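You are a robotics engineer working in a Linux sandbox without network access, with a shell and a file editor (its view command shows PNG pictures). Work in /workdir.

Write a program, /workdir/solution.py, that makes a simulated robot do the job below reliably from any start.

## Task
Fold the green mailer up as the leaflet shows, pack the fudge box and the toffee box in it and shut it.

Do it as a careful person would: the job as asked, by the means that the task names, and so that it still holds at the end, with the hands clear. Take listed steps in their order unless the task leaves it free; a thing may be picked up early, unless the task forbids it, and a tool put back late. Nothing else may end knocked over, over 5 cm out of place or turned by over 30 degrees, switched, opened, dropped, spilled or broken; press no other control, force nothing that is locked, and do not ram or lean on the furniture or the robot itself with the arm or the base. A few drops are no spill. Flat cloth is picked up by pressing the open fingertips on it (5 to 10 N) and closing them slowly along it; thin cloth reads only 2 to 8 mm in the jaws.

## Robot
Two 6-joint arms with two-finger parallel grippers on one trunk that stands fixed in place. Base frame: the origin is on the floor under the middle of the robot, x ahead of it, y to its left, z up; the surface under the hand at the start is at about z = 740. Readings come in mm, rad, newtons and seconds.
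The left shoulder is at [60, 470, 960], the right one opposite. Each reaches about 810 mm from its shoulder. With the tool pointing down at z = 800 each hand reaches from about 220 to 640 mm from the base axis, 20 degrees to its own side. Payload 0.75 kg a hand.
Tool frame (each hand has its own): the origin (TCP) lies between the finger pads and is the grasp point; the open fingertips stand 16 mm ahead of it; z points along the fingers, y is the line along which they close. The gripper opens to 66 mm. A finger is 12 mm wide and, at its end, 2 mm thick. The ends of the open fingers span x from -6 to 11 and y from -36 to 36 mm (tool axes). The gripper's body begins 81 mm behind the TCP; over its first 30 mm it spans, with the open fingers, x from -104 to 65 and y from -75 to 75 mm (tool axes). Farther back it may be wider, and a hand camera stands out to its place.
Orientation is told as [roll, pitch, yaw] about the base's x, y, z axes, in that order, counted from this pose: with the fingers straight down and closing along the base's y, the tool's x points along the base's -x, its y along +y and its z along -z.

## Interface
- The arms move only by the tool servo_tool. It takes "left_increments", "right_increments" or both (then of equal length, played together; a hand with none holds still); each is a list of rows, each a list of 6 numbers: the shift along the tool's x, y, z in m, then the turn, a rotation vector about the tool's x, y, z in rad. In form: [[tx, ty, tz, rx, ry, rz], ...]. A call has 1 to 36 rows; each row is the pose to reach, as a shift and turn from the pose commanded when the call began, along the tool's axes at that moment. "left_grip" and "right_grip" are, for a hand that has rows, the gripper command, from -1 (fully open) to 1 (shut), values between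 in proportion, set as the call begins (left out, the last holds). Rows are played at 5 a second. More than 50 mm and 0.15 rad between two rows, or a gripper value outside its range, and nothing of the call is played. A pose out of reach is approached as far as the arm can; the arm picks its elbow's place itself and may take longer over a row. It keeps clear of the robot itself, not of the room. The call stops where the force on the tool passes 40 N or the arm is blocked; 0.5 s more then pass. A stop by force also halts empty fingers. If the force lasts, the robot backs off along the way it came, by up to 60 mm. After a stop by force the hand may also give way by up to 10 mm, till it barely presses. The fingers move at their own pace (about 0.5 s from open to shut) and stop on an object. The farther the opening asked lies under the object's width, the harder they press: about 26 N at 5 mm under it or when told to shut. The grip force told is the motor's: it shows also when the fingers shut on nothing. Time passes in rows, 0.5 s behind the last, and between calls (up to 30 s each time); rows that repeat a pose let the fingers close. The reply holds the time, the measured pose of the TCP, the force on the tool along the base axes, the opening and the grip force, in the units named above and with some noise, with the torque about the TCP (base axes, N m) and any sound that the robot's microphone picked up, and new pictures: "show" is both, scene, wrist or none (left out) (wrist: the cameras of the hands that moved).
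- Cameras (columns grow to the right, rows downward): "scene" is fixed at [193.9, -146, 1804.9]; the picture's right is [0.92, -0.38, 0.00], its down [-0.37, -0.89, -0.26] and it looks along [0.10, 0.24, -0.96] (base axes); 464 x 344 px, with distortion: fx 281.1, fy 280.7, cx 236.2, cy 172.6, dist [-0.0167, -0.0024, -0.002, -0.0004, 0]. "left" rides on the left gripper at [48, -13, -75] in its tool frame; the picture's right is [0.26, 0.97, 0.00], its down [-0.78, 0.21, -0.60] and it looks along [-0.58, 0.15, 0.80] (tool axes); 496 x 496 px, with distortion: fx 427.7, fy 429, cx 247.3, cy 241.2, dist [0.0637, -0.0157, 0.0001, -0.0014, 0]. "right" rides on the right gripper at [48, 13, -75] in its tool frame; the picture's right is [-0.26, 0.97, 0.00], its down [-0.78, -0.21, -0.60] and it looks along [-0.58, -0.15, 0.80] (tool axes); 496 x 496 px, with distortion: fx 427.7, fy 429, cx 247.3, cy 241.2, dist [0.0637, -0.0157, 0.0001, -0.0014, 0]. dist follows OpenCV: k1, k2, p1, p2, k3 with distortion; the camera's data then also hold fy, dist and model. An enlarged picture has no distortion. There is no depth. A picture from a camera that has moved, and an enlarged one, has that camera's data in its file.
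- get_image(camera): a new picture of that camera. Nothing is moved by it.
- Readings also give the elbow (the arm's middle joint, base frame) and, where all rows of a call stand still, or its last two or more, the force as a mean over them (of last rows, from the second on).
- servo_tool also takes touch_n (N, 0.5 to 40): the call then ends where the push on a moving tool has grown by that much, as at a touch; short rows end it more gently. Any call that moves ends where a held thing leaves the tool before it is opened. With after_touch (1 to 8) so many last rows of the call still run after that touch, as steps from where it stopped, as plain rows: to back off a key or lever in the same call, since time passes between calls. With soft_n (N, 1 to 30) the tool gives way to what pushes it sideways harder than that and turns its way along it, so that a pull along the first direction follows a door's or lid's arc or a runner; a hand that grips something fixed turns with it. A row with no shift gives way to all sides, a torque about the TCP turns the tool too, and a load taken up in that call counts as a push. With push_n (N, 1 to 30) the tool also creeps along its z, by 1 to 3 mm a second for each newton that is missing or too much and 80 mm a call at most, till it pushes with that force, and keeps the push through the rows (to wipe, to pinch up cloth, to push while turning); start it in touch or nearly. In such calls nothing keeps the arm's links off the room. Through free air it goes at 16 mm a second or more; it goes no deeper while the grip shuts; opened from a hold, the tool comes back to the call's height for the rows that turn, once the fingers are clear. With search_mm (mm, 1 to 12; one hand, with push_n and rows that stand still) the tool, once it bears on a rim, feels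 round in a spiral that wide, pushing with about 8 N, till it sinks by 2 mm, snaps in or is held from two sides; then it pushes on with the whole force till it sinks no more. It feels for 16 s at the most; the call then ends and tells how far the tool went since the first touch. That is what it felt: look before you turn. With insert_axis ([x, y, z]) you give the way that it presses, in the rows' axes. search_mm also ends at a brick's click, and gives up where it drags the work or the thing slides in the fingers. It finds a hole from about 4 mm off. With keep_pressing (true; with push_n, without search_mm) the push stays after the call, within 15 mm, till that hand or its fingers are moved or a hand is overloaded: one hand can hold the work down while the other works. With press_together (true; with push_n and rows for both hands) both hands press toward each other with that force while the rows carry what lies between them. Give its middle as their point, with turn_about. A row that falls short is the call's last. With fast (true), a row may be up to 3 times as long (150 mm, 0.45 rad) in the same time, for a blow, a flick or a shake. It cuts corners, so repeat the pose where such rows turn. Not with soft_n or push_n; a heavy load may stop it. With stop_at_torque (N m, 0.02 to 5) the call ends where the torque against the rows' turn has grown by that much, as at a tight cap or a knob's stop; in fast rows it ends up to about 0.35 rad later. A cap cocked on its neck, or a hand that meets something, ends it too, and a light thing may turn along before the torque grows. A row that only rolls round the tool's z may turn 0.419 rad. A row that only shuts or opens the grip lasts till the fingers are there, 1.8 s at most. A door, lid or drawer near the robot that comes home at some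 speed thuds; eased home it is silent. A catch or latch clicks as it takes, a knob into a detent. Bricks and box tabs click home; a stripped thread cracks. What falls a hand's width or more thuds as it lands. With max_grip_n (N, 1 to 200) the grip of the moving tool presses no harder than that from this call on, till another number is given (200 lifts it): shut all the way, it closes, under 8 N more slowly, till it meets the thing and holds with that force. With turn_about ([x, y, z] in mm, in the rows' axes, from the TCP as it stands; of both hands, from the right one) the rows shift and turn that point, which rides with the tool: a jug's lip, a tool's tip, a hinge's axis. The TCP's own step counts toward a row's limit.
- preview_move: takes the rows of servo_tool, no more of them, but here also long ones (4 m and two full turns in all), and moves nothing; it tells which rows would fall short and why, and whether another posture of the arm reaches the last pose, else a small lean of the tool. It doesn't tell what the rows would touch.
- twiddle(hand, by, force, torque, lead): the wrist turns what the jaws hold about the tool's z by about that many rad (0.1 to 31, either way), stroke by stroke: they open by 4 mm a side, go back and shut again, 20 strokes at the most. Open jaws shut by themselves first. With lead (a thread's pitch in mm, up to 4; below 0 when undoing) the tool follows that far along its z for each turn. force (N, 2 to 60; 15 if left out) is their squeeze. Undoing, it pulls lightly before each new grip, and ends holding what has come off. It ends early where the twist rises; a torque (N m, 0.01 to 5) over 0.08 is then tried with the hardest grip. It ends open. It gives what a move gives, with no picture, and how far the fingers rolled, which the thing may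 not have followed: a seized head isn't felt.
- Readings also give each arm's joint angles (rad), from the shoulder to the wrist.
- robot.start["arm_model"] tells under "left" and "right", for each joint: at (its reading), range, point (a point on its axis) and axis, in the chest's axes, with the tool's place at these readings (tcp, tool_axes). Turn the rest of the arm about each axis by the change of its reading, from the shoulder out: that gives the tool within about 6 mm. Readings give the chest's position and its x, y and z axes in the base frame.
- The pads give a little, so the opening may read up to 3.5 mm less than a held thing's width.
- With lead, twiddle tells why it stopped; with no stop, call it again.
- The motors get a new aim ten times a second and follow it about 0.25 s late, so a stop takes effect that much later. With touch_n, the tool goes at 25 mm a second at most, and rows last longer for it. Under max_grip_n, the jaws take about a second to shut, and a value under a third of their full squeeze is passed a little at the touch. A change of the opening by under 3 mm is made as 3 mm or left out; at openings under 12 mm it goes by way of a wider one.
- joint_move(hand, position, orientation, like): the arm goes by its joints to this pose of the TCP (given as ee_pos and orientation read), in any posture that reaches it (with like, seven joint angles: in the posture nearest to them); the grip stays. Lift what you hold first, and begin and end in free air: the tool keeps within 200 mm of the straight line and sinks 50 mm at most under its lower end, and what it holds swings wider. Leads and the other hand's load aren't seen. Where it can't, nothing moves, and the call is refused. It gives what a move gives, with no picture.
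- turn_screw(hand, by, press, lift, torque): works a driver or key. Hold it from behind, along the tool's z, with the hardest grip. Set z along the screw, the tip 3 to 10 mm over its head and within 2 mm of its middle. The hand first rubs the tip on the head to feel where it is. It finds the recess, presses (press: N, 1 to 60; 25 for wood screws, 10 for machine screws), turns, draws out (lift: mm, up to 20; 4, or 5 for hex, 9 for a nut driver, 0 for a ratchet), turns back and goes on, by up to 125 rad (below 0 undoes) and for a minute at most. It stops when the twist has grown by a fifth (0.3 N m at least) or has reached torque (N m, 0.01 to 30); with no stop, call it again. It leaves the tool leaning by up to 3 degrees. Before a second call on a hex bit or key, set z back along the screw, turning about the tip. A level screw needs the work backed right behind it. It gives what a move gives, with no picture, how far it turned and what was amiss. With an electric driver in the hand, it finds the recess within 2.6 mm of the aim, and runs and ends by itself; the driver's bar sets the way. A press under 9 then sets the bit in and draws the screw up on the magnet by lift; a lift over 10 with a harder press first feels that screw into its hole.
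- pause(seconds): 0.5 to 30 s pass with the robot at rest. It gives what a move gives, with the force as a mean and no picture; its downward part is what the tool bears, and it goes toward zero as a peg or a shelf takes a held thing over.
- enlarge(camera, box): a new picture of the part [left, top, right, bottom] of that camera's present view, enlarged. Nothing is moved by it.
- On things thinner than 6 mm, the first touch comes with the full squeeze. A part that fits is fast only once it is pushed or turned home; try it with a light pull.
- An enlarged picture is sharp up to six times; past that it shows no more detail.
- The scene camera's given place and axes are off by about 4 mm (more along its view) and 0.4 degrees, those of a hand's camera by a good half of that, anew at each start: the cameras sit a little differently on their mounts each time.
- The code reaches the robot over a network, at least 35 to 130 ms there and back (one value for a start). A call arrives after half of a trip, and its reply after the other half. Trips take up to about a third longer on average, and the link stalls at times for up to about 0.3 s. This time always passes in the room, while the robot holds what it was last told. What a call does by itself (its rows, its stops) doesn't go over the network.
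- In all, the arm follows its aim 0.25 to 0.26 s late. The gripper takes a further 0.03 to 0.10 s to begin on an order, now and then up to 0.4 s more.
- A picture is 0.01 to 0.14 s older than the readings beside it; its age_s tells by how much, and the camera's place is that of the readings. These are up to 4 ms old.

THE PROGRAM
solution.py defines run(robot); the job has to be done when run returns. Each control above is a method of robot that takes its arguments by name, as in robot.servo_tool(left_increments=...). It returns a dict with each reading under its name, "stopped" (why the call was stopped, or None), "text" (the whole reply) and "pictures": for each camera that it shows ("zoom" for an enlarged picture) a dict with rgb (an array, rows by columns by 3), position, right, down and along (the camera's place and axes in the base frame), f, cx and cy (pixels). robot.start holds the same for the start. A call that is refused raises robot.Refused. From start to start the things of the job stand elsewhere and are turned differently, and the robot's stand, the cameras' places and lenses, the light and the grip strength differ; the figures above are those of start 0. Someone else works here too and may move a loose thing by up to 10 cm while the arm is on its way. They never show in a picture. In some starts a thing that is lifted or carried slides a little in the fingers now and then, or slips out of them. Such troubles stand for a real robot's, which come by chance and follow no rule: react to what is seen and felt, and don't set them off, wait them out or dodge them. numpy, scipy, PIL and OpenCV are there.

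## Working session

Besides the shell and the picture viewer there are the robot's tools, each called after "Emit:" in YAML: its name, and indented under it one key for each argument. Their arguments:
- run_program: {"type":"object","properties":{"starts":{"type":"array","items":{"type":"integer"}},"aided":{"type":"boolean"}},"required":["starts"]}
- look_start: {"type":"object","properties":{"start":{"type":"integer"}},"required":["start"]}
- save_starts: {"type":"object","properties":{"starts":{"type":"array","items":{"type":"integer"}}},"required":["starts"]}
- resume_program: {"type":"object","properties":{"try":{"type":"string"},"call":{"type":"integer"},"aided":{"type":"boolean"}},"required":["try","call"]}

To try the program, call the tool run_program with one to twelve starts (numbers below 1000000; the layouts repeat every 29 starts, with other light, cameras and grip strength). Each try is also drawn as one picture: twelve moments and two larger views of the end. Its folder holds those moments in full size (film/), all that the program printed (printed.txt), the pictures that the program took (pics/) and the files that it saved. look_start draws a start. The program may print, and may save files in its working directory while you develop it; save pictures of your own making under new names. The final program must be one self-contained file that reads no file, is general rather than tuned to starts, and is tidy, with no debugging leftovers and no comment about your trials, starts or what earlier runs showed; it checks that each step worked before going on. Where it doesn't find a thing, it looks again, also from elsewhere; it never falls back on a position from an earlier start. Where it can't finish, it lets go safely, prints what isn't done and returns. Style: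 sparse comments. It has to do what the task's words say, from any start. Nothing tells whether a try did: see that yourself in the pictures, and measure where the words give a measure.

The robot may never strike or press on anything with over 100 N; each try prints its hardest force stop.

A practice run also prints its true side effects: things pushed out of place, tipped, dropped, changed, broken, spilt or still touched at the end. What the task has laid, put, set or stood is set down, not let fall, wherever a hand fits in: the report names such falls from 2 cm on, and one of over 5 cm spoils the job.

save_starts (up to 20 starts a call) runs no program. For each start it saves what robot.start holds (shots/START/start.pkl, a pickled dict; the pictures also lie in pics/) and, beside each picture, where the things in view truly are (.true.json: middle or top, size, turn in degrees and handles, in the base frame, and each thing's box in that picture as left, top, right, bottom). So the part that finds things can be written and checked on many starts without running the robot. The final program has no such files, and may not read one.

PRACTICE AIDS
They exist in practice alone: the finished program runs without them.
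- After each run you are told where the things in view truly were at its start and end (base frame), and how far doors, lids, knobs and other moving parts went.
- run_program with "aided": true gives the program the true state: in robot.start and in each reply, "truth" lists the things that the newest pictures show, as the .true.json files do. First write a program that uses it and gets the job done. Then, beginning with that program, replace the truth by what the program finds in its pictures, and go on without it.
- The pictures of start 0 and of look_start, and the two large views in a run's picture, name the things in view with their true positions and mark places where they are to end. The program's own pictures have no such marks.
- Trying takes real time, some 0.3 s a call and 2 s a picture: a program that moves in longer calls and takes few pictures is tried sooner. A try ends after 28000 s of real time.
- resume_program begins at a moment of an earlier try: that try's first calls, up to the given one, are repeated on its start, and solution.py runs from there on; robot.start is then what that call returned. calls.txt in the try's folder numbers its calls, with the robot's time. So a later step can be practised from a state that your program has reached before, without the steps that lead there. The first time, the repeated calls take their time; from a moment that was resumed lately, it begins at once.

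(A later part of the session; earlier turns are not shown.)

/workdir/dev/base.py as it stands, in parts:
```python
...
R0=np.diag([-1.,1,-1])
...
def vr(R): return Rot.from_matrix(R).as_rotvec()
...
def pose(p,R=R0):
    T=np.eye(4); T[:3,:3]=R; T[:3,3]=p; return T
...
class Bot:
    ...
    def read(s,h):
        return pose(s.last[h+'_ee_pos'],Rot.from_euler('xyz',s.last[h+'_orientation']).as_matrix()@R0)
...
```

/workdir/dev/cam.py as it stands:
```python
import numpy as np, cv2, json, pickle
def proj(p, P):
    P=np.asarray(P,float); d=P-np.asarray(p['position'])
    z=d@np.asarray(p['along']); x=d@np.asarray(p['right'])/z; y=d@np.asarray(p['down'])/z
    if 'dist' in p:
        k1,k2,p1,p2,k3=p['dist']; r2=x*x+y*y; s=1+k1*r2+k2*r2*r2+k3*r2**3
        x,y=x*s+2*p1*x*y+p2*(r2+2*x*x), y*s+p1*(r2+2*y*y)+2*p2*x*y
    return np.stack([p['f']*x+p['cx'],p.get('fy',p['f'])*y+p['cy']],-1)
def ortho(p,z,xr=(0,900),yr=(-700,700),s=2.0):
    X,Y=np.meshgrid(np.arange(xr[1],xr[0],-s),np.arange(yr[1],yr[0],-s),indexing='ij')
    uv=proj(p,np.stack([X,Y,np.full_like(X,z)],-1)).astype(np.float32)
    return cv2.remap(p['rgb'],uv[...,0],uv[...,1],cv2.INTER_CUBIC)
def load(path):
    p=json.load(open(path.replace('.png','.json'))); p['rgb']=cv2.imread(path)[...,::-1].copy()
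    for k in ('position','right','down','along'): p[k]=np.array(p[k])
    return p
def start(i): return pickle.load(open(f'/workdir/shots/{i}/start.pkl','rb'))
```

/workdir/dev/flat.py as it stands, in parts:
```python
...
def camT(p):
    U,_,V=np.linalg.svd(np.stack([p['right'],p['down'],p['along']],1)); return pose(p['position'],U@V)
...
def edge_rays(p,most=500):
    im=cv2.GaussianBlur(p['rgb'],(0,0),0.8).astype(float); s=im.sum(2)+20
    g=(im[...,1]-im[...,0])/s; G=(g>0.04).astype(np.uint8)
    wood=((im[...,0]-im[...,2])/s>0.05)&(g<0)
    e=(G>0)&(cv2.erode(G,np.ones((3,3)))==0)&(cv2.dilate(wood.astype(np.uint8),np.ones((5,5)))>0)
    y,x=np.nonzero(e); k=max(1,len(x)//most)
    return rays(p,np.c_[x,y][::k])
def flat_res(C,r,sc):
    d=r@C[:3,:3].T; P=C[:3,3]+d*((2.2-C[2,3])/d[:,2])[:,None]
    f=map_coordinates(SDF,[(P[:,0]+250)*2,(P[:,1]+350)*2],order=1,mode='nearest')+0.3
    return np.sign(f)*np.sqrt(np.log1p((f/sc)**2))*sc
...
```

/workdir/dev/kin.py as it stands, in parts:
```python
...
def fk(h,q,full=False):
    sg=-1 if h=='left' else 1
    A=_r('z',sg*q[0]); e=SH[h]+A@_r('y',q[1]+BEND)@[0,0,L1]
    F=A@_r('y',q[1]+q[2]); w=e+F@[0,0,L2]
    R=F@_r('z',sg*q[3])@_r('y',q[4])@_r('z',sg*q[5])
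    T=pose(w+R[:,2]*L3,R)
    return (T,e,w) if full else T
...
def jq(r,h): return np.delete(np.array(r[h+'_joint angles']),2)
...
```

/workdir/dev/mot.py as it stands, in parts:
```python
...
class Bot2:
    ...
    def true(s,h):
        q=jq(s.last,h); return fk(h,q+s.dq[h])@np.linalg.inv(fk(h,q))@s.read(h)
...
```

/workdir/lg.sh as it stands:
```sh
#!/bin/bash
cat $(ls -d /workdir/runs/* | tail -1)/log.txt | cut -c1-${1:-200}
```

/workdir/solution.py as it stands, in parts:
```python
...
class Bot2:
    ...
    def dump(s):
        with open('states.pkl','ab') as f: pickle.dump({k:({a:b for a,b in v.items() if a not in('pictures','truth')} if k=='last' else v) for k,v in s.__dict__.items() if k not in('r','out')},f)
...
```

```bash
cd /workdir; cat > /tmp/c.py <<'E'
exec(open('dev/base.py').read()); exec(open('dev/kin.py').read()); exec(open('dev/cam.py').read())
np.set_printoptions(precision=2,suppress=True,linewidth=200)
s=start(0); print([k for k in s]); print(s['arm_model']['left']); print({k:v for k,v in s['pictures']['left'].items() if k!='rgb'})
for i in range(0,29):
    s=start(i); o=[]
    for h in ('left','right'):
        T=fk(h,jq(s,h)); R=pose(s[h+'_ee_pos'],Rot.from_euler('xyz',s[h+'_orientation']).as_matrix()@R0)
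        o+=[T[:3,3]-R[:3,3],round(np.degrees(np.linalg.norm(vr(T[:3,:3]@R[:3,:3].T))),2)]
    t=json.load(open(f'shots/{i}/pics/000_scene.true.json')); t=t['things'] if isinstance(t,dict) else t
    T={x['name']:x for x in t}; m=T['green mailer']
    print(i,s['chest position'],*o,m['centre'],m['yaw']+90,[(T[n]['centre'][:2],T[n]['yaw']) if n in T else None for n in ('fudge box','toffee box')])
E
python3 /tmp/c.py
```

```text
['stopped', 'text', 't', 'left_ee_pos', 'left_orientation', 'left_force', 'left_ft_torque', 'left_finger_gap', 'left_gripper_force', 'left_joint angles', 'left_elbow', 'right_ee_pos', 'right_orientation', 'right_force', 'right_ft_torque', 'right_finger_gap', 'right_gripper_force', 'right_joint angles', 'right_elbow', 'chest position', 'chest axes', 'pictures', 'arm_model']
{'at': [0.06161, -0.13474, 0.00017, 2.02982, 0.00087, 1.25594, 0.06074], 'range': [[-3.05433, 3.05433], [-1.81514, 1.22173], [0.0, 0.0], [0.03491, 3.10669], [-3.05433, 3.05433], [-1.8326, 2.19911], [-3.05433, 3.05433]], 'point': [[60.0, 470.0, -48.1], [60.0, 470.0, 0.0], [60.0, 470.0, 0.0], [78.7, 468.8, 305.3], [267.9, 457.2, 241.6], [362.5, 451.3, 209.7], [361.5, 451.3, 105.0]], 'axis': [[0.0, 0.0, -1.0], [0.0616, 0.9981, 0.0], [0.0, 0.0, 0.0], [0.0616, 0.9981, 0.0], [-0.9461, 0.0584, 0.3186], [0.0613, 0.9981, -0.0008], [0.0095, 0.0002, 1.0]], 'slides': [False, False, False, False, False, False, False], 'tcp': [360.7, 451.3, 10.0], 'tool_axes': [[-1.0, -0.0001, 0.0087], [-0.0001, 1.0, -0.0002], [-0.0087, -0.0002, -1.0]]}
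{'position': array([ 312.1,  438.1, 1045.4]), 'right': array([-0.26,  0.97,  0.  ]), 'down': array([0.78, 0.21, 0.59]), 'along': array([ 0.57,  0.15, -0.81]), 'f': 427.7, 'cx': 247.3, 'cy': 241.2, 'fy': 429.0, 'dist': array([ 0.06, -0.02,  0.  , -0.  ,  0.  ]), 'model': 'radial', 'age_s': 0.114}
0 [0.1, 0.0, 959.9] [-0.21  0.25 -0.33] 0.14 [0.11 0.05 0.05] 0.14 [302.0, 195.0, 741.0] 6.0 [([382.0, 495.0], 18.0), ([359.0, -255.0], -170.0)]
1 [-0.0, 0.0, 960.1] [-0.22  0.21  0.37] 0.06 [-0.22  0.04  0.59] 0.12 [368.0, 219.0, 741.0] 24.0 [([397.0, 548.0], 36.0), ([373.0, -232.0], 169.0)]
2 [-0.2, -0.0, 960.1] [-0.09  0.08  0.02] 0.14 [ 0.27  0.04 -0.6 ] 0.11 [235.0, 51.0, 741.0] 7.0 [([277.0, 442.0], 49.0), ([271.0, -287.0], 92.0)]
3 [-0.1, 0.0, 959.8] [0.7  0.37 0.07] 0.1 [-0.14  0.14  0.01] 0.12 [274.0, -132.0, 741.0] -10.0 [([345.0, 338.0], 135.0), ([345.0, -375.0], -67.0)]
4 [0.0, -0.0, 959.9] [-0.08 -0.33  0.58] 0.13 [ 0.09 -0.03  0.07] 0.04 [366.0, 144.0, 741.0] 21.0 [([427.0, 391.0], 7.0), ([373.0, -355.0], 71.0)]
5 [0.0, -0.0, 960.0] [ 0.   -0.43  0.33] 0.06 [-0.4   0.28 -0.31] 0.13 [284.0, 39.0, 741.0] 21.0 [([330.0, 423.0], 38.0), ([368.0, -279.0], -144.0)]
6 [-0.0, -0.1, 960.1] [-0.19 -0.07  0.75] 0.17 [-0.11  0.63  0.4 ] 0.11 [283.0, -124.0, 741.0] -15.0 [([380.0, 322.0], 128.0), ([341.0, -426.0], -58.0)]
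7 [0.0, -0.0, 959.9] [ 0.12  0.27 -0.19] 0.05 [-0.    0.22  0.12] 0.15 [291.0, -87.0, 741.0] 33.0 [([352.0, 307.0], 127.0), ([355.0, -395.0], -116.0)]
8 [-0.1, 0.1, 960.1] [0.1  0.17 0.31] 0.06 [-0.19 -0.39  0.05] 0.15 [367.0, 125.0, 741.0] 28.0 [([431.0, 474.0], 80.0), ([434.0, -263.0], -15.0)]
9 [0.1, -0.0, 960.0] [ 0.05 -0.14  0.1 ] 0.11 [0.08 0.1  0.44] 0.13 [329.0, -77.0, 741.0] -40.0 [([374.0, 345.0], -173.0), ([322.0, -391.0], 53.0)]
10 [-0.0, -0.0, 960.1] [ 0.01 -0.37  0.17] 0.09 [ 0.27  0.24 -0.37] 0.02 [295.0, -59.0, 741.0] 19.0 [([364.0, 382.0], -110.0), ([330.0, -391.0], 97.0)]
11 [0.1, 0.1, 959.9] [ 0.05 -0.44  0.43] 0.1 [-0.37  0.33 -0.63] 0.15 [289.0, 27.0, 741.0] -4.0 [([297.0, 384.0], -43.0), ([280.0, -298.0], 24.0)]
12 [-0.1, 0.1, 959.9] [-0.03 -0.27 -0.16] 0.1 [0.57 0.21 0.81] 0.13 [296.0, 4.0, 741.0] -32.0 [([343.0, 384.0], -116.0), None]
13 [-0.1, 0.1, 960.1] [-0.07  0.13  0.25] 0.06 [ 0.71 -0.07  0.08] 0.16 [260.0, -1.0, 741.0] 20.0 [([315.0, 338.0], -90.0), ([278.0, -367.0], 24.0)]
14 [-0.0, 0.1, 960.2] [-0.17 -0.15  0.09] 0.09 [-0.5   0.32 -0.33] 0.12 [263.0, 106.0, 741.0] 8.0 [([287.0, 459.0], -128.0), ([298.0, -252.0], -148.0)]
15 [-0.0, 0.0, 959.8] [0.28 0.38 0.19] 0.05 [0.01 0.24 0.2 ] 0.13 [296.0, -104.0, 741.0] 22.0 [([388.0, 326.0], -117.0), ([436.0, -494.0], 154.0)]
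16 [-0.2, 0.0, 959.8] [ 0.01 -0.18 -0.46] 0.13 [0.04 0.15 0.07] 0.12 [292.0, -4.0, 741.0] 4.0 [([381.0, 320.0], -11.0), ([325.0, -384.0], -127.0)]
17 [0.1, 0.0, 960.0] [-0.48  0.13  0.16] 0.15 [ 0.05 -0.17  0.32] 0.13 [349.0, 142.0, 741.0] 21.0 [([402.0, 411.0], -14.0), ([364.0, -302.0], -85.0)]
18 [-0.1, 0.0, 960.0] [-0.29 -0.04  0.34] 0.07 [-0.13  0.15  0.29] 0.14 [344.0, -173.0, 741.0] -29.0 [([378.0, 340.0], -25.0), ([402.0, -476.0], 59.0)]
19 [0.0, 0.1, 960.0] [-0.08 -0.02 -0.11] 0.1 [-0.08  0.44 -0.18] 0.09 [261.0, 28.0, 741.0] 8.0 [([276.0, 341.0], -163.0), ([293.0, -373.0], 44.0)]
20 [0.2, -0.1, 960.0] [-0.29  0.24  0.18] 0.12 [ 0.2  -0.07  0.25] 0.07 [276.0, 39.0, 741.0] -20.0 [([372.0, 539.0], -169.0), ([312.0, -302.0], 76.0)]
21 [-0.0, 0.1, 960.0] [-0.44  0.11 -0.23] 0.13 [-0.28  0.12  0.37] 0.15 [236.0, -61.0, 741.0] -5.0 [([332.0, 302.0], 173.0), ([275.0, -440.0], -97.0)]
22 [-0.1, -0.2, 960.2] [-0.29  0.21 -0.27] 0.09 [-0.14 -0.19 -0.09] 0.18 [323.0, 133.0, 741.0] 7.0 [([339.0, 503.0], -45.0), ([330.0, -224.0], 22.0)]
23 [-0.1, -0.1, 960.0] [-0.41  0.14  0.23] 0.09 [-0.4   0.07  0.4 ] 0.11 [313.0, 154.0, 741.0] 20.0 [([380.0, 452.0], -170.0), ([361.0, -265.0], -134.0)]
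24 [0.1, -0.0, 960.1] [-0.07 -0.08  0.55] 0.15 [-0.19  0.34 -0.04] 0.12 [304.0, 16.0, 741.0] 20.0 [([385.0, 412.0], 73.0), ([358.0, -284.0], -4.0)]
25 [-0.1, 0.1, 960.1] [-0.11 -0.22  0.13] 0.13 [0.01 0.24 0.21] 0.12 [313.0, 23.0, 741.0] -31.0 [([347.0, 360.0], 169.0), ([329.0, -400.0], 146.0)]
26 [0.0, 0.1, 960.0] [-0.12  0.29 -0.26] 0.06 [-0.1   0.45  0.13] 0.09 [271.0, 145.0, 741.0] -30.0 [([277.0, 461.0], 111.0), ([322.0, -331.0], 82.0)]
27 [-0.0, 0.0, 959.9] [-0.13 -0.29 -0.09] 0.06 [-0.11 -0.29 -0.66] 0.15 [262.0, 92.0, 741.0] 23.0 [([303.0, 490.0], -123.0), ([280.0, -274.0], 80.0)]
28 [0.1, -0.2, 960.1] [-0.44 -0.41  0.56] 0.14 [-0.18 -0.3   0.28] 0.06 [258.0, -21.0, 741.0] 5.0 [([278.0, 328.0], -32.0), ([271.0, -376.0], 130.0)]
```

```bash
mkdir -p /workdir/src /workdir/exp; cd /workdir; cat > src/a_geom.py <<'E'
"""Folds a roll-end mailer, packs two sweets boxes in it and shuts it.

Lengths are in mm and angles in degrees, except for joint angles (rad). The mailer's frame has its
origin under the middle of the base, u (x) toward the lid and v (y) to the left.
"""
import cv2
import numpy as np
from scipy.ndimage import map_coordinates
from scipy.optimize import least_squares
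from scipy.spatial.transform import Rotation

TABLE = 740.0
DOWN = np.diag([-1.0, 1.0, -1.0])
inv = np.linalg.inv
norm = np.linalg.norm


def sin(a):
    return np.sin(np.radians(a))


def cos(a):
    return np.cos(np.radians(a))


def rot(vector):
    return cv2.Rodrigues(np.asarray(vector, float))[0]


def rotvec(R):
    return Rotation.from_matrix(R).as_rotvec()


def rx(a):
    return rot([np.radians(a), 0, 0])


def ry(a):
    return rot([0, np.radians(a), 0])


def rz(a):
    return rot([0, 0, np.radians(a)])


def pose(p, R=np.eye(3)):
    T = np.eye(4)
    T[:3, :3], T[:3, 3] = R, p
    return T


def apply(T, points):
    return np.asarray(points, float) @ T[:3, :3].T + T[:3, 3]


def blend(A, B, s):
    return pose(A[:3, 3] * (1 - s) + B[:3, 3] * s, A[:3, :3] @ rot(rotvec(A[:3, :3].T @ B[:3, :3]) * s))


def wrap(a, period=360):
    return (a + period / 2) % period - period / 2


def yaw_of(T):
    return np.degrees(np.arctan2(T[1, 0], T[0, 0]))


def on_table(x, y, yaw):
    return pose([x, y, TABLE], rz(yaw))


E
cat > src/b_arm.py <<'E'
UPPER_ARM, FOREARM, HAND, ELBOW_BEND = 305.9, 300.0, 199.7, 0.196
TIP = np.array([1.5, 0.0, 16.0])


def at(p, R, point=TIP):
    """The tool pose that puts a point of the tool at p."""
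    return pose(np.asarray(p, float) - R @ point, R)


class Arm:
    """One arm's kinematics, with its calibration and the state of its joints' friction."""

    def __init__(self, name, reply):
        self.name = name
        self.side = 1 if name == "left" else -1
        self.shoulder = np.array([60.0, 470.0 * self.side, 960.0])
        self.offsets = np.zeros(6)
        self.mount = np.eye(4)
        self.trend = np.zeros(6)
        self.grip = -1.0
        self.read(reply)
        self.command = self.reading
        self.goal = self.pose

    def read(self, reply):
        R = Rotation.from_euler("xyz", reply[self.name + "_orientation"]).as_matrix() @ DOWN
        self.reading = pose(reply[self.name + "_ee_pos"], R)
        self.joints = self.ik(self.reading)
        self.gap = reply[self.name + "_finger_gap"]
        self.force = np.array(reply[self.name + "_force"])

    @property
    def pose(self):
        return self.fk(self.joints + self.offsets)

    def links(self, q):
        waist = rot([0, 0, -self.side * q[0]])
        elbow = self.shoulder + waist @ rot([0, q[1] + ELBOW_BEND, 0]) @ [0, 0, UPPER_ARM]
        fore = waist @ rot([0, q[1] + q[2], 0])
        R = fore @ rot([0, 0, -self.side * q[3]]) @ rot([0, q[4], 0]) @ rot([0, 0, -self.side * q[5]])
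        return elbow, elbow + fore[:, 2] * FOREARM, R

    def fk(self, q):
        _, wrist, R = self.links(q)
        return pose(wrist + R[:, 2] * HAND, R)

    def ik(self, T):
        w = T[:3, 3] - T[:3, 2] * HAND - self.shoulder
        waist = np.arctan2(w[1], w[0])
        bend = np.arccos(np.clip((w @ w - UPPER_ARM**2 - FOREARM**2) / (2 * UPPER_ARM * FOREARM), -1, 1))
        lean = np.arctan2(np.hypot(w[0], w[1]), w[2]) - np.arctan2(
            FOREARM * np.sin(bend), UPPER_ARM + FOREARM * np.cos(bend))
        W = (rot([0, 0, waist]) @ rot([0, lean + bend, 0])).T @ T[:3, :3]
        s = -self.side
        return np.array([s * waist, lean - ELBOW_BEND, bend + ELBOW_BEND, s * np.arctan2(W[1, 2], W[0, 2]),
                         np.arccos(np.clip(W[2, 2], -1, 1)), s * np.arctan2(W[2, 1], -W[2, 0])])

    def lead(self, q):
        """How far the command has to lie ahead of each joint, against sag and friction."""
        elbow, wrist, R = self.links(q)
        outward = rot([0, 0, -self.side * q[0]])[:, 0]
        weighted = 0.9 * elbow + 1.5 * wrist + 0.9 * (wrist + R @ [-10, 0, 75]) - 3.3 * self.shoulder
        load = 9.81e-3 * weighted @ outward
        sag = np.array([0, -0.83 + 0.105 * load, -0.05, 0, 0.1, 0])
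        play = np.array([0.18, 0.33 + 0.065 * load, 0.5, 0.25, 0.3, 0.25])
        return np.radians(play * self.trend - sag)

    def command_for(self, before, target):
        q = self.ik(target)
        self.trend = np.clip(self.trend + wrap(np.degrees(q - self.ik(before))) / 0.15, -1, 1)
        return self.fk(q - self.offsets + self.lead(q))

    def rebase(self):
        """Takes the arm's present place as its goal, and infers the command that holds it there."""
        self.command = self.fk(self.joints + self.lead(self.joints))
        self.goal = self.pose


class Motion:
    """Moves the hands along true poses in the base frame."""

    def __init__(self, robot):
        self.robot = robot
        self.reply = robot.start
        self.left, self.right = self.arms = Arm("left", robot.start), Arm("right", robot.start)

    def take(self, reply):
        self.reply = reply
        for arm in self.arms:
            arm.read(reply)
        return reply

    def move(self, paths, step=30, turn=7, rest=0, grip=None, **options):
        """paths: {arm: pose or list of poses}. Returns whether the move ran to its end."""
        paths = {arm: p if isinstance(p, list) else [p] for arm, p in paths.items()}
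        if grip is not None:
            for arm in paths:
                arm.grip = grip

        def parts(starts, ends, mm, degrees):
            return int(np.ceil(max(max(norm(ends[a][:3, 3] - starts[a][:3, 3]) / mm,
                                       np.degrees(norm(rotvec(starts[a][:3, :3].T @ ends[a][:3, :3]))) / degrees, 0.5)
                                   for a in paths) - 1e-6))

        goals, commands, rows = {a: a.goal for a in paths}, {a: a.command for a in paths}, []
        for i in range(max(map(len, paths.values()))):
            ends = {a: p[min(i, len(p) - 1)] for a, p in paths.items()}
            n = parts(goals, ends, step, turn)
            for j in range(n):
                new = {a: a.command_for(blend(goals[a], ends[a], j / n), blend(goals[a], ends[a], (j + 1) / n))
                       for a in paths}
                m = parts(commands, new, 49, 8.5)
                rows += [{a: blend(commands[a], new[a], (k + 1) / m) for a in paths} for k in range(m)]
                commands = new
            goals = ends
        rows += [commands] * rest
        for first in range(0, len(rows), 36):
            chunk, arguments = rows[first:first + 36], dict(options)
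            for arm in paths:
                steps = [inv(arm.command) @ row[arm] for row in chunk]
                arguments[arm.name + "_increments"] = [[*(T[:3, 3] / 1000), *rotvec(T[:3, :3])] for T in steps]
                arguments[arm.name + "_grip"] = arm.grip
            stopped = self.take(self.robot.servo_tool(**arguments))["stopped"]
            for arm in paths:
                arm.command, arm.goal = chunk[-1][arm], goals[arm]
                if stopped:
                    arm.rebase()
            if stopped:
                return False
        return True

    def settle(self, *arms, within=0.8, tries=3):
        """Brings hands that stand in free air onto their goals."""
        for _ in range(tries):
            off = {arm: arm.goal for arm in arms if norm(apply(arm.pose, TIP) - apply(arm.goal, TIP)) > within}
            if not off:
                break
            for arm in off:
                arm.rebase()
            self.move(off)

    def press(self, arms, newtons, rows=5, **options):
        """Presses along the fingers from where the hands stand."""
        for arm in arms:
            arm.rebase()
        self.move({arm: arm.goal for arm in arms}, rest=rows, push_n=newtons, **options)
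        for arm in arms:
            arm.rebase()


E
cat > exp/dbg.py <<'E'
import pickle, time
def f1(a): return np.round(np.asarray(a,float),1).tolist()
class Tap:
    def __init__(s,r): s._r=r; s.n=0; s.start=r.start; s.Refused=r.Refused; s.out=open('log.txt','w')
    def __getattr__(s,k):
        f=getattr(s._r,k)
        def g(**a):
            r=f(**a); s.n+=1
            x=[l for l in r['text'].split('\n') if not l.startswith(('t:','left_','right_','chest','left joints','right joints','stops so far'))]
            if x and k not in('get_image','enlarge'): log(f'>>',' / '.join(x)[:230])
            return r
        return g
def log(*a): print(f'#{TAP.n}',*a,file=TAP.out,flush=True)
def tap(r):
    global TAP; TAP=Tap(r); return TAP
def say(arm,tag='',M=np.eye(4),pt=TIP):
    I=inv(M); p=apply(I@arm.pose,pt)
    log(tag,arm.name[0],'tip',f1(p),'err',f1(p-apply(I@arm.goal,pt)),'F',np.round(arm.force).astype(int).tolist(),'gap',arm.gap)
def things(r):
    t=r['truth']; t=t['things'] if isinstance(t,dict) else t
    return {x['name'].replace('green mailer','').strip():x for x in t}
def true_pose(T):
    m=T.get('')
    if not m: return None
    return on_table(*m['centre'][:2],m['yaw']+90)
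def truth(tag='',r=None):
    T=things(r or TAP.get_image(camera='scene'))
    def a(n): return '%d'%round(T[n]['now']) if n in T else '-'
    m=T.get('')
    log(tag,(m['centre'],m['yaw']+90,m.get('tilt')) if m else '', 'F',a('front wall'),'B',a('back wall'),'lid',a('lid'),'tk',a('tuck flap'),*[f"|{d[0].upper()} fe {a(d+' front ear')} be {a(d+' back ear')} w {a(d+' outer wall')},{a(d+' wall top')},{a(d+' inner wall')} wg {a(d+' lid wing')}" for d in ('left','right')])
    return T
def mark(b,tag=''):
    st={k:v for k,v in b.__dict__.items() if k not in('robot','reply','left','right','arms')}
    with open('states.pkl','ab') as f: pickle.dump(dict(n=TAP.n,st=st,arms=[a.__dict__ for a in b.arms]),f)
    log('MARK',tag,'t',b.reply['t'])
def resume(b):
    s=pickle.loads(STATE); b.__dict__.update(s['st']); TAP.n=s['n']
    for a,d in zip(b.arms,s['arms']): a.__dict__.update(d)
E
cat > exp/cal0.py <<'E'
exec_flat=1
def calibrate0(b,M):
    V=[]
    for p,R in (([0,150,110],DOWN),([90,200,90],rz(50)@DOWN),([20,170,100],rx(-40)@DOWN),([120,140,120],rz(-60)@rx(-10)@DOWN),([-20,190,100],rz(15)@rx(-35)@ry(20)@DOWN),([160,130,130],ry(-15)@DOWN)):
        T=pose(p,R); S=np.diag([1,-1,1,1.])
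        b.move({b.left:M@T,b.right:M@S@T@S},step=40,turn=8,rest=1,show='wrist')
        for i,a in enumerate(b.arms):
            pic=b.reply['pictures'][a.name]; V.append((i,a.joints,inv(a.reading)@camT(pic),edge_rays(pic,250)))
    sig=np.r_[10,10,3,[1,1,1,2,2,4,2,2,2,.3,.3,.3]*2]
    def res(z,sc):
        I=inv(M@pose([z[0],z[1],0],rz(z[2]))); out=[z/sig*sc*.7]
        for i,q,X,e in V:
            y=z[3+12*i:15+12*i]
            out.append(flat_res(I@b.arms[i].fk(q+np.radians(y[:6]))@X@pose(y[6:9],rot(np.radians(y[9:]))),e,sc))
        return np.concatenate(out)
    z=np.zeros(27)
    for sc in (15,6,2,1): o=least_squares(res,z,args=(sc,),max_nfev=25,x_scale=sig); z=o.x
    log('cal',f1(z[:3]),f1(z[3:15]),f1(z[15:]),round(np.median(np.abs(o.fun)),2))
    for i,a in enumerate(b.arms):
        y=z[3+12*i:15+12*i]; a.offsets=np.radians(y[:6]); a.mount=pose(y[6:9],rot(np.radians(y[9:]))); a.rebase()
    return M@pose([z[0],z[1],0],rz(z[2]))
E
sed -n '1,/^def calibrate/p' dev/flat.py | sed '$d' > exp/flat0.py
cat > mk.sh <<'E'
#!/bin/bash
# mk.sh "exp1 exp2" [run call]
cd /workdir; cat src/*.py exp/dbg.py > solution.py
for e in $1; do cat exp/$e.py >> solution.py; done
if [ -n "$2" ]; then python3 - $2 $3 >> solution.py <<'P'
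import sys,pickle,glob
f=open(glob.glob(f'runs/{sys.argv[1]}*/states.pkl')[0],'rb'); n=int(sys.argv[2]); best=None
try:
    while 1:
        s=pickle.load(f)
        if s['n']==n: best=s
except EOFError: pass
assert best
print('STATE=',repr(pickle.dumps(best)))
P
fi
python3 -c "exec(open('solution.py').read())"
E
cat > exp/x1.py <<'E'
def run(robot):
    b=Motion(tap(robot)); L,R=b.arms
    M=true_pose(truth('start',robot.start))
    M=b.M=calibrate0(b,M); log('M',f1(M[:3,3]),f1(yaw_of(M)))
    b.move({a:M@at([0,a.side*140,30],rx(-a.side*10)@DOWN) for a in b.arms},grip=1); b.settle(L,R)
    mark(b,'cal')
    b.move({a:M@at([0,a.side*140,8],rx(-a.side*10)@DOWN) for a in b.arms}); b.settle(L,R)
    for a in b.arms: say(a,'above',M)
    b.press(b.arms,4)
    for a in b.arms: say(a,'pressed',M)
    D=on_table(370,0,0)@inv(M)
    b.move({a:D@a.goal for a in b.arms},step=10,push_n=4)
    M=b.M=D@M
    for a in b.arms: say(a,'dragged',M); a.rebase()
    b.move({a:M@at([0,a.side*140,40],rx(-a.side*10)@DOWN) for a in b.arms})
    truth('dragged'); mark(b,'dragged')
E
./mk.sh "flat0 cal0 x1"
```

```text
(no output)
```

Emit:
run_program:
  starts: [11]
  aided: true

```text
start 11: the program ran to its end; ended at 34 s after 18 calls; force stops 0; side effects: none; picture: runs/014_start11/film.png
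truly, at the start (base frame, mm): green mailer middle [289.0, 27.0, 741.0], turned -94.0 degrees; fudge box middle [297.0, 384.0, 751.0], turned -43.0 degrees; green mailer inside top [293.0, 27.0, 743.0], turned -94.0 degrees; toffee box middle [280.0, -298.0, 750.0], turned 24.0 degrees; green mailer left inner wall middle [305.0, 245.0, 741.0], turned to 0.0 degrees (shut 90.0, open 0.0); green mailer left wall top middle [302.0, 207.0, 741.0], turned to 0.0 degrees (shut 90.0, open 0.0); green mailer left outer wall middle [299.0, 170.0, 741.0], turned to 0.0 degrees (shut 90.0, open 0.0); green mailer left back ear middle [398.0, 154.0, 741.0], turned to 0.0 degrees (shut 90.0, open 0.0); green mailer left front ear middle [199.0, 169.0, 741.0], turned to -0.0 degrees (shut 90.0, open 0.0); green mailer left lid wing middle [499.0, 135.0, 741.0], turned to 0.0 degrees (shut 90.0, open 0.0); green mailer right outer wall middle [278.0, -116.0, 741.0], turned to 0.0 degrees (shut 90.0, open 0.0); green mailer back wall middle [390.0, 20.0, 741.0], turned to -0.0 degrees (shut 90.0, open 0.0); green mailer right wall top middle [275.0, -153.0, 741.0], turned to 0.0 degrees (shut 90.0, open 0.0); green mailer right back ear middle [378.0, -115.0, 741.0], turned to 0.0 degrees (shut 90.0, open 0.0); green mailer right front ear middle [179.0, -100.0, 741.0], turned to -0.0 degrees (shut 90.0, open 0.0); green mailer front wall middle [188.0, 35.0, 741.0], turned to 0.0 degrees (shut 90.0, open 0.0)
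truly, at the end (base frame, mm): green mailer middle [342.0, 7.0, 742.0], turned -89.0 degrees; fudge box middle [297.0, 384.0, 751.0], turned -43.0 degrees; green mailer inside top [346.0, 7.0, 743.0], turned -89.0 degrees; toffee box middle [280.0, -298.0, 750.0], turned 24.0 degrees; green mailer right outer wall middle [344.0, -136.0, 742.0], turned to 0.0 degrees (shut 90.0, open 0.0); green mailer right wall top middle [345.0, -174.0, 742.0], turned to 0.2 degrees (shut 90.0, open 0.0); green mailer left outer wall middle [340.0, 150.0, 742.0], turned to -0.0 degrees (shut 90.0, open 0.0); green mailer left wall top middle [339.0, 187.0, 742.0], turned to 0.1 degrees (shut 90.0, open 0.0); green mailer right inner wall middle [346.0, -212.0, 742.0], turned to 0.0 degrees (shut 90.0, open 0.0); green mailer left back ear middle [440.0, 143.0, 742.0], turned to 0.0 degrees (shut 90.0, open 0.0); green mailer right back ear middle [444.0, -127.0, 742.0], turned to 0.0 degrees (shut 90.0, open 0.0); green mailer left inner wall middle [339.0, 225.0, 742.0], turned to 0.0 degrees (shut 90.0, open 0.0); green mailer right front ear middle [245.0, -130.0, 742.0], turned to 0.0 degrees (shut 90.0, open 0.0); green mailer left front ear middle [240.0, 140.0, 742.0], turned to 0.0 degrees (shut 90.0, open 0.0); green mailer back wall middle [443.0, 8.0, 742.0], turned to -0.0 degrees (shut 90.0, open 0.0); green mailer left lid wing middle [542.0, 133.0, 742.0], turned to 0.0 degrees (shut 90.0, open 0.0)
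truly, parts that move: green mailer left inner wall turns from 90 (shut) to 0 (open) degrees: 0 at the start, 0 to 0 on the way, 0 at the end; green mailer left wall top turns from 90 (shut) to 0 (open) degrees: 0 at the start, 0 to 0.1 on the way, 0.1 at the end; green mailer left outer wall turns from 90 (shut) to 0 (open) degrees: 0 at the start, 0 to 0 on the way, -0 at the end; green mailer left back ear turns from 90 (shut) to 0 (open) degrees: 0 at the start, 0 to 0 on the way, 0 at the end; green mailer left front ear turns from 90 (shut) to 0 (open) degrees: -0 at the start, -0 to -0 on the way, 0 at the end; green mailer left lid wing turns from 90 (shut) to 0 (open) degrees: 0 at the start, 0 to 0 on the way, 0 at the end; green mailer right outer wall turns from 90 (shut) to 0 (open) degrees: 0 at the start, 0 to 0 on the way, 0 at the end; green mailer back wall turns from 90 (shut) to 0 (open) degrees: -0 at the start, -0 to -0 on the way, -0 at the end
```

```bash
cd /workdir; ./lg.sh 260
```

```text
#0 start ([289.0, 27.0, 741.0], -4.0, 0) F 0 B 0 lid - tk - |L fe 0 be 0 w 0,0,0 wg 0 |R fe 0 be 0 w 0,0,- wg -
#6 cal [0.1, 0.1, -0.0] [0.2, -0.0, -0.0, -1.7, 0.2, 0.4, -0.1, -1.3, -1.8, 0.5, 0.1, -0.2] [0.8, 0.1, -0.3, -1.5, -0.4, -5.2, -0.3, 0.1, -0.3, -0.2, 0.1, 0.1] 0.45
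#6 M [289.2, 27.0, 740.0] -4.0
#10 MARK cal t 24.7
#14 above l tip [1.3, 140.0, 9.2] err [1.3, -0.0, 1.2] F [-3, 4, -1] gap 0.0
#14 above r tip [-0.8, -141.6, 6.4] err [-0.8, -1.6, -1.6] F [3, 4, -6] gap 0.0
#15 pressed l tip [3.5, 135.5, 6.4] err [0.0, 0.0, 0.0] F [-5, 6, 3] gap 0.0
#15 pressed r tip [0.3, -138.8, 6.9] err [0.0, 0.0, 0.0] F [-3, -4, 2] gap 0.0
#16 dragged l tip [0.2, 137.1, 4.4] err [-3.3, 1.5, -2.1] F [-8, 6, 6] gap 0.0
#16 dragged r tip [-2.3, -132.9, 4.2] err [-2.6, 5.9, -2.8] F [-12, -5, 8] gap 0.0
#18 dragged ([342.0, 7.0, 742.0], 1.0, 0) F - B 0 lid - tk - |L fe 0 be 0 w 0,0,0 wg 0 |R fe 0 be 0 w 0,0,0 wg -
#18 MARK dragged t 33.5
```

```bash
cd /workdir; cat > exp/x2.py <<'E'
def run(robot):
    b=Motion(tap(robot)); L,R=b.arms; rng=np.random.default_rng(int(robot.start['left_ee_pos'][0])); D=[]
    def raw(Q,rest=0):
        args={}
        for a,q in zip(b.arms,Q):
            T=inv(a.command)@a.fk(q); args[a.name+'_increments']=[[*(T[:3,3]/1000),*rotvec(T[:3,:3])]]*(1+rest); a.command=a.fk(q)
        b.take(b.robot.servo_tool(**args))
        D.append([(a.ik(a.command),a.joints) for a in b.arms])
    for p,Rm in (([330,70,800],rx(-15)@DOWN),([340,240,800],DOWN),([330,150,810],rx(-45)@DOWN)):
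        T=pose(p,Rm); S=np.diag([1,-1,1,1.])
        b.move({L:T@pose([0,30,0]),R:S@T@pose([0,30,0])@S},step=40)
        D.append([(a.ik(a.command),a.joints) for a in b.arms])
        Q0=[a.ik(a.command) for a in b.arms]; Q=[q.copy() for q in Q0]; sg=np.ones((2,6))
        for i in range(45):
            for k in range(2):
                sg[k]*=np.where(rng.random(6)<.25,-1,1)
                sg[k]=np.where(abs(Q[k]-Q0[k])>np.radians(1.8),-np.sign(Q[k]-Q0[k]),sg[k])
                Q[k]=Q[k]+sg[k]*np.radians(np.exp(rng.uniform(np.log(.08),np.log(1.2),6)))*(rng.random(6)<.85)
            raw(Q)
    pickle.dump(D,open('D.pkl','wb'))
E
./mk.sh x2
```

```text
(no output)
```

Emit:
run_program:
  starts: [3,16]
  aided: true

```text
start 3: the program ran to its end; ended at 113 s after 138 calls; force stops 0; side effects: none; picture: runs/015_start3/film.png
truly, at the start (base frame, mm): green mailer middle [274.0, -132.0, 741.0], turned -100.0 degrees; fudge box middle [345.0, 338.0, 751.0], turned 135.0 degrees; green mailer inside top [277.0, -132.0, 743.0], turned -100.0 degrees; toffee box middle [345.0, -375.0, 750.0], turned -67.0 degrees; green mailer right lid wing middle [451.0, -287.0, 741.0], turned to 0.0 degrees (shut 90.0, open 0.0); green mailer left wall top middle [304.0, 47.0, 741.0], turned to 0.0 degrees (shut 90.0, open 0.0); green mailer left inner wall middle [311.0, 83.0, 741.0], turned to 0.0 degrees (shut 90.0, open 0.0); green mailer left outer wall middle [298.0, 9.0, 741.0], turned to 0.0 degrees (shut 90.0, open 0.0); green mailer right back ear middle [349.0, -282.0, 741.0], turned to 0.0 degrees (shut 90.0, open 0.0); green mailer left back ear middle [395.0, -16.0, 741.0], turned to 0.0 degrees (shut 90.0, open 0.0); green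 mailer left front ear middle [198.0, 18.0, 741.0], turned to -0.0 degrees (shut 90.0, open 0.0); green mailer right wall top middle [243.0, -310.0, 741.0], turned to 0.0 degrees (shut 90.0, open 0.0); green mailer left lid wing middle [493.0, -45.0, 741.0], turned to 0.0 degrees (shut 90.0, open 0.0); green mailer right outer wall middle [249.0, -273.0, 741.0], turned to 0.0 degrees (shut 90.0, open 0.0); green mailer right inner wall middle [236.0, -347.0, 741.0], turned to 0.0 degrees (shut 90.0, open 0.0); green mailer lid middle [471.0, -166.0, 741.0], turned to 0.0 degrees (shut 90.0, open 0.0)
truly, at the end (base frame, mm): green mailer middle [260.0, -133.0, 742.0], turned -100.0 degrees; fudge box middle [345.0, 338.0, 751.0], turned 135.0 degrees; green mailer inside top [264.0, -134.0, 743.0], turned -100.0 degrees; toffee box middle [345.0, -376.0, 750.0], turned -67.0 degrees; green mailer back wall middle [360.0, -150.0, 742.0], turned to -0.0 degrees (shut 90.0, open 0.0); green mailer left inner wall middle [297.0, 82.0, 742.0], turned to 0.0 degrees (shut 90.0, open 0.0); green mailer right back ear middle [335.0, -283.0, 742.0], turned to 0.1 degrees (shut 90.0, open 0.0); green mailer lid middle [458.0, -167.0, 742.0], turned to -0.0 degrees (shut 90.0, open 0.0); green mailer left wall top middle [291.0, 45.0, 742.0], turned to 0.0 degrees (shut 90.0, open 0.0); green mailer right outer wall middle [236.0, -274.0, 742.0], turned to 0.0 degrees (shut 90.0, open 0.0); green mailer left back ear middle [381.0, -17.0, 742.0], turned to 0.0 degrees (shut 90.0, open 0.0); green mailer right lid wing middle [438.0, -289.0, 742.0], turned to 0.0 degrees (shut 90.0, open 0.0); green mailer left outer wall middle [284.0, 8.0, 742.0], turned to 0.0 degrees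 (shut 90.0, open 0.0); green mailer front wall middle [161.0, -116.0, 742.0], turned to 0.0 degrees (shut 90.0, open 0.0); green mailer right wall top middle [229.0, -311.0, 742.0], turned to 0.0 degrees (shut 90.0, open 0.0); green mailer left lid wing middle [479.0, -46.0, 742.0], turned to 0.0 degrees (shut 90.0, open 0.0)
truly, parts that move: green mailer right lid wing turns from 90 (shut) to 0 (open) degrees: 0 at the start, 0 to 0 on the way, 0 at the end; green mailer left wall top turns from 90 (shut) to 0 (open) degrees: 0 at the start, 0 to 0 on the way, 0 at the end; green mailer left inner wall turns from 90 (shut) to 0 (open) degrees: 0 at the start, 0 to 0 on the way, 0 at the end; green mailer left outer wall turns from 90 (shut) to 0 (open) degrees: 0 at the start, 0 to 0 on the way, 0 at the end; green mailer right back ear turns from 90 (shut) to 0 (open) degrees: 0 at the start, 0 to 0.1 on the way, 0.1 at the end; green mailer left back ear turns from 90 (shut) to 0 (open) degrees: 0 at the start, 0 to 0 on the way, 0 at the end; green mailer left front ear turns from 90 (shut) to 0 (open) degrees: -0 at the start, -0 to -0 on the way, 0 at the end; green mailer right wall top turns from 90 (shut) to 0 (open) degrees: 0 at the start, 0 to 0 on the way, 0 at the end

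start 16: the program ran to its end; ended at 111 s after 138 calls; force stops 0; side effects: xmas box left inner is still touched; picture: runs/015_start16/film.png
truly, at the start (base frame, mm): green mailer middle [292.0, -4.0, 741.0], turned -86.0 degrees; fudge box middle [381.0, 320.0, 751.0], turned -11.0 degrees; green mailer inside top [296.0, -3.0, 743.0], turned -86.0 degrees; toffee box middle [325.0, -384.0, 750.0], turned -127.0 degrees; green mailer left outer wall middle [283.0, 139.0, 741.0], turned to 0.0 degrees (shut 90.0, open 0.0); green mailer left back ear middle [383.0, 137.0, 741.0], turned to 0.0 degrees (shut 90.0, open 0.0); green mailer left wall top middle [280.0, 177.0, 741.0], turned to 0.0 degrees (shut 90.0, open 0.0); green mailer left inner wall middle [278.0, 214.0, 741.0], turned to 0.0 degrees (shut 90.0, open 0.0); green mailer left front ear middle [184.0, 125.0, 741.0], turned to -0.0 degrees (shut 90.0, open 0.0); green mailer back wall middle [392.0, 3.0, 741.0], turned to -0.0 degrees (shut 90.0, open 0.0); green mailer left lid wing middle [485.0, 131.0, 741.0], turned to 0.0 degrees (shut 90.0, open 0.0); green mailer right wall top middle [303.0, -184.0, 741.0], turned to 0.0 degrees (shut 90.0, open 0.0); green mailer right outer wall middle [300.0, -146.0, 741.0], turned to 0.0 degrees (shut 90.0, open 0.0); green mailer right inner wall middle [305.0, -221.0, 741.0], turned to 0.0 degrees (shut 90.0, open 0.0); green mailer right back ear middle [399.0, -132.0, 741.0], turned to 0.0 degrees (shut 90.0, open 0.0); green mailer right front ear middle [200.0, -145.0, 741.0], turned to -0.0 degrees (shut 90.0, open 0.0)
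truly, at the end (base frame, mm): green mailer middle [292.0, -1.0, 742.0], turned -86.0 degrees; fudge box middle [381.0, 320.0, 751.0], turned -11.0 degrees; green mailer inside top [296.0, 0.0, 743.0], turned -86.0 degrees; toffee box middle [325.0, -384.0, 750.0], turned -127.0 degrees; green mailer left wall top middle [281.0, 180.0, 742.0], turned to -0.0 degrees (shut 90.0, open 0.0); green mailer left outer wall middle [284.0, 142.0, 742.0], turned to -0.0 degrees (shut 90.0, open 0.0); green mailer right wall top middle [303.0, -181.0, 741.0], turned to 0.0 degrees (shut 90.0, open 0.0); green mailer left inner wall middle [279.0, 217.0, 741.0], turned to 0.0 degrees (shut 90.0, open 0.0); green mailer right outer wall middle [301.0, -143.0, 741.0], turned to -0.0 degrees (shut 90.0, open 0.0); green mailer right inner wall middle [306.0, -218.0, 742.0], turned to -0.0 degrees (shut 90.0, open 0.0); green mailer left back ear middle [384.0, 140.0, 742.0], turned to 0.0 degrees (shut 90.0, open 0.0); green mailer right back ear middle [400.0, -129.0, 742.0], turned to 0.0 degrees (shut 90.0, open 0.0); green mailer left front ear middle [185.0, 128.0, 742.0], turned to 0.0 degrees (shut 90.0, open 0.0); green mailer right front ear middle [201.0, -142.0, 742.0], turned to 0.0 degrees (shut 90.0, open 0.0); green mailer right lid wing middle [501.0, -111.0, 741.0], turned to 0.0 degrees (shut 90.0, open 0.0); green mailer left lid wing middle [486.0, 134.0, 742.0], turned to 0.0 degrees (shut 90.0, open 0.0)
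truly, parts that move: green mailer left outer wall turns from 90 (shut) to 0 (open) degrees: 0 at the start, 0 to 0 on the way, -0 at the end; green mailer left back ear turns from 90 (shut) to 0 (open) degrees: 0 at the start, 0 to 0 on the way, 0 at the end; green mailer left wall top turns from 90 (shut) to 0 (open) degrees: 0 at the start, 0 to 0 on the way, -0 at the end; green mailer left inner wall turns from 90 (shut) to 0 (open) degrees: 0 at the start, 0 to 0 on the way, 0 at the end; green mailer left front ear turns from 90 (shut) to 0 (open) degrees: -0 at the start, -0 to -0 on the way, 0 at the end; green mailer back wall turns from 90 (shut) to 0 (open) degrees: -0 at the start, -0 to -0 on the way, -0 at the end; green mailer left lid wing turns from 90 (shut) to 0 (open) degrees: 0 at the start, 0 to 0 on the way, 0 at the end; green mailer right wall top turns from 90 (shut) to 0 (open) degrees: 0 at the start, 0 to 0 on the way, 0 at the end
```

```bash
cd /workdir; cat > exp/plot.py <<'E'
import numpy as np, cv2
def panels(P,cols,w=300,h=220,name='/workdir/pics/z.png'):
    ims=[]
    for title,series,xr,yr in P:
        im=np.full((h,w,3),255,np.uint8)
        def px(x,y): return (int((x-xr[0])/(xr[1]-xr[0])*w),int(h-(y-yr[0])/(yr[1]-yr[0])*h))
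        cv2.line(im,px(0,yr[0]),px(0,yr[1]),(200,200,200)); cv2.line(im,px(xr[0],0),px(xr[1],0),(200,200,200))
        for k,(x,y) in enumerate(series):
            for a,b in zip(x,y): cv2.circle(im,px(a,b),2,[(200,0,0),(0,0,220),(0,150,0),(0,140,255),(160,0,160),(0,0,0)][k%6],-1)
        cv2.putText(im,f'{title} x{xr} y{yr}',(2,12),0,.38,(0,0,0)); cv2.rectangle(im,(0,0),(w-1,h-1),(0,0,0)); ims.append(im)
    while len(ims)%cols: ims.append(ims[0]*0+255)
    cv2.imwrite(name,np.vstack([np.hstack(ims[i:i+cols]) for i in range(0,len(ims),cols)]))
E
cat > /tmp/a.py <<'E'
import pickle,numpy as np,sys
sys.path.append('/workdir/exp'); from plot import panels
P=[]
for run in ('015_start3','015_start16'):
    D=np.degrees(np.array(pickle.load(open(f'/workdir/runs/{run}/D.pkl','rb')))).reshape(3,46,2,2,6)
    for j in range(6):
        S=[]
        for k in range(3):
          for a in range(2):
            c=D[k,:,a,0,j]; m=D[k,:,a,1,j]
            S.append((c[1:]-m[:-1],m[1:]-m[:-1]))
        P.append((f'j{j}',S,(-2,2),(-1.5,1.5)))
panels(P,3,400,270)
E
python3 /tmp/a.py
```

```text
(no output)
```

View /workdir/pics/z.png

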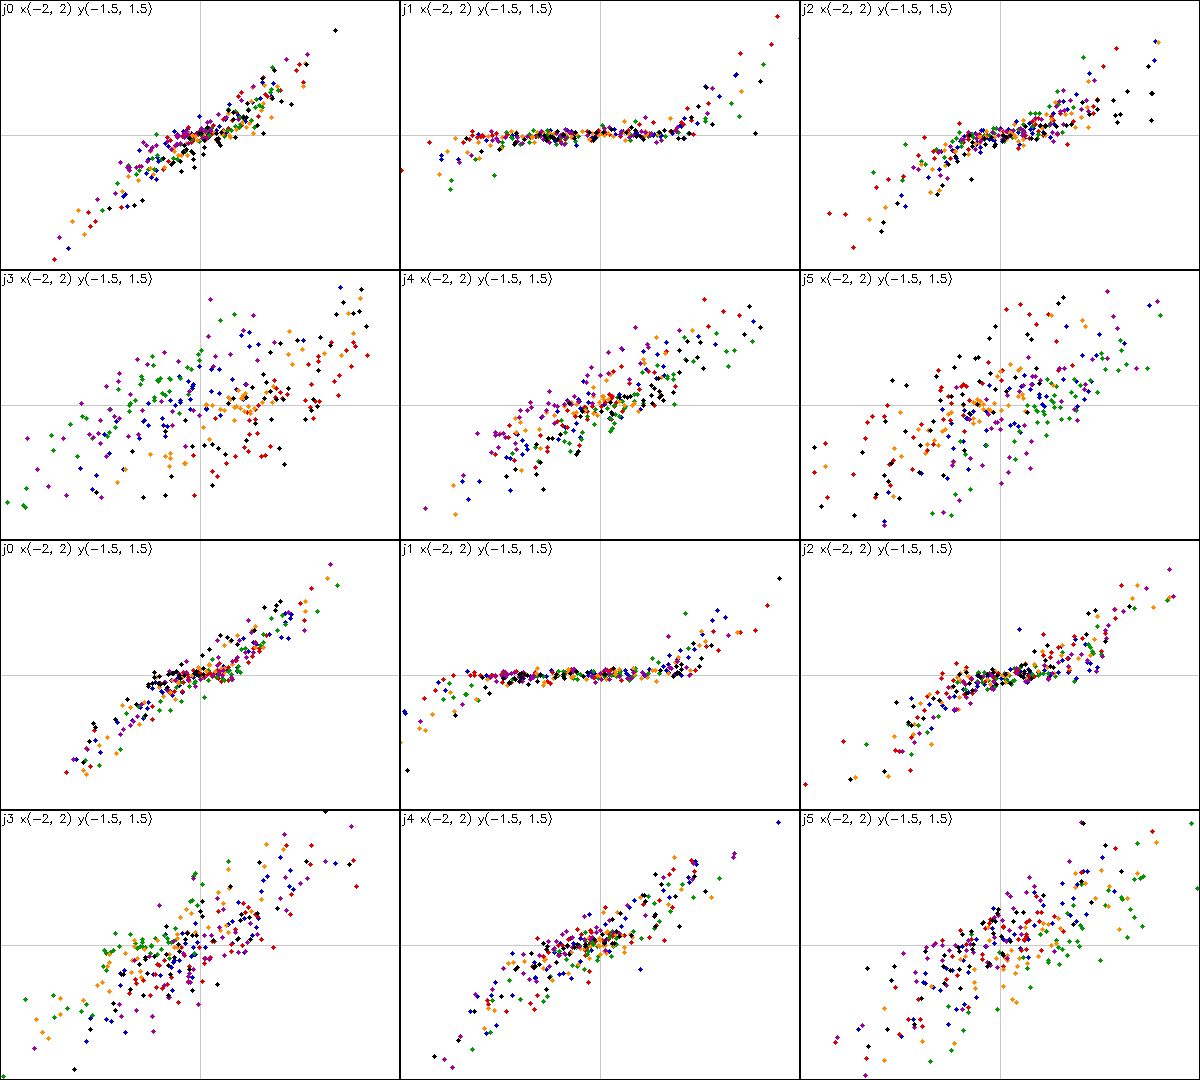

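```bash
cd /workdir; python3 - <<'E'
s=open('src/b_arm.py').read()
s=s.replace('''        R = Rotation.from_euler("xyz", reply[self.name + "_orientation"]).as_matrix() @ DOWN
        self.reading = pose(reply[self.name + "_ee_pos"], R)
''','''        by_joints = self.fk(np.delete(reply[self.name + "_joint angles"], 2))
        told = Rotation.from_euler("xyz", reply[self.name + "_orientation"]).as_matrix() @ DOWN
        self.reading = pose(reply[self.name + "_ee_pos"], blend(by_joints, pose([0, 0, 0], told), 0.4)[:3, :3])
''')
s=s.replace('''        self.trend = np.clip(self.trend + wrap(np.degrees(q - self.ik(before))) / 0.15, -1, 1)
''','''        change = wrap(np.degrees(q - self.ik(before)))
        self.trend += (np.sign(change) - self.trend) * (1 - np.exp(-np.abs(change) / 0.2))
''')
s=s.replace("play = np.array([0.18, 0.33 + 0.065 * load, 0.5, 0.25, 0.3, 0.25])","play = np.array([0.16, 0.3 + 0.065 * load, 0.42, 0.2, 0.25, 0.2])")
s=s.replace("            self.move(off)\n","            self.move(off, rest=1)\n")
i=s.index("    def press("); s=s[:i]+"\n"
open('src/b_arm.py','w').write(s)
E
cat > exp/x3.py <<'E'
def tr(b,tag,h='left'):
    T=things(TAP.get_image(camera='scene')); T.update(things(TAP.get_image(camera=h)))
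    return truth(tag,{'truth':list(T.values())})
def run(robot):
    b=Motion(tap(robot)); L,R=b.arms; resume(b); M=b.M
    def Q(a,r,t=0,off=0):
        return M@at([100,105+r*cos(a)+off*sin(a),1.3+r*sin(a)-off*cos(a)],rx(-t)@DOWN)
    H=lambda z:M@at([100,10,z],rz(-20)@rx(25)@DOWN)
    b.move({R:H(15),L:Q(0,74,0,-12)}); b.settle(L,R); say(L,'',M); say(R,'',M)
    b.move({R:H(-5),L:Q(0,74,0,3)},step=6); say(L,'',M); say(R,'',M)
    b.move({L:Q(0,58,0,3)},step=4); say(L,'in',M)
    b.move({L:[Q(a,58) for a in range(5,50,5)]},step=4); say(L,'arc',M); tr(b,'arc')
    b.move({L:[Q(45,75),Q(20,95)]},step=10); tr(b,'free')
    mark(b,'lifted')
    for a in (60,90,110,130,150,170,178):
        t=lambda x:np.interp(x,[0,90,170],[45,45,5])
        b.move({L:Q(5,80,45)}); b.settle(L)
        b.move({L:[Q(5,48,45)]+[Q(x,48,t(x),2) for x in list(range(20,a,15))+[a]]},step=12); say(L,'',M); tr(b,f'push {a}')
        b.move({L:[Q(x,48,t(x),2) for x in range(a,19,-15)]+[Q(5,48,45),Q(3,90,45)]},step=20); truth('free')
E
./mk.sh "x3" 014 10
```

```text
(no output)
```

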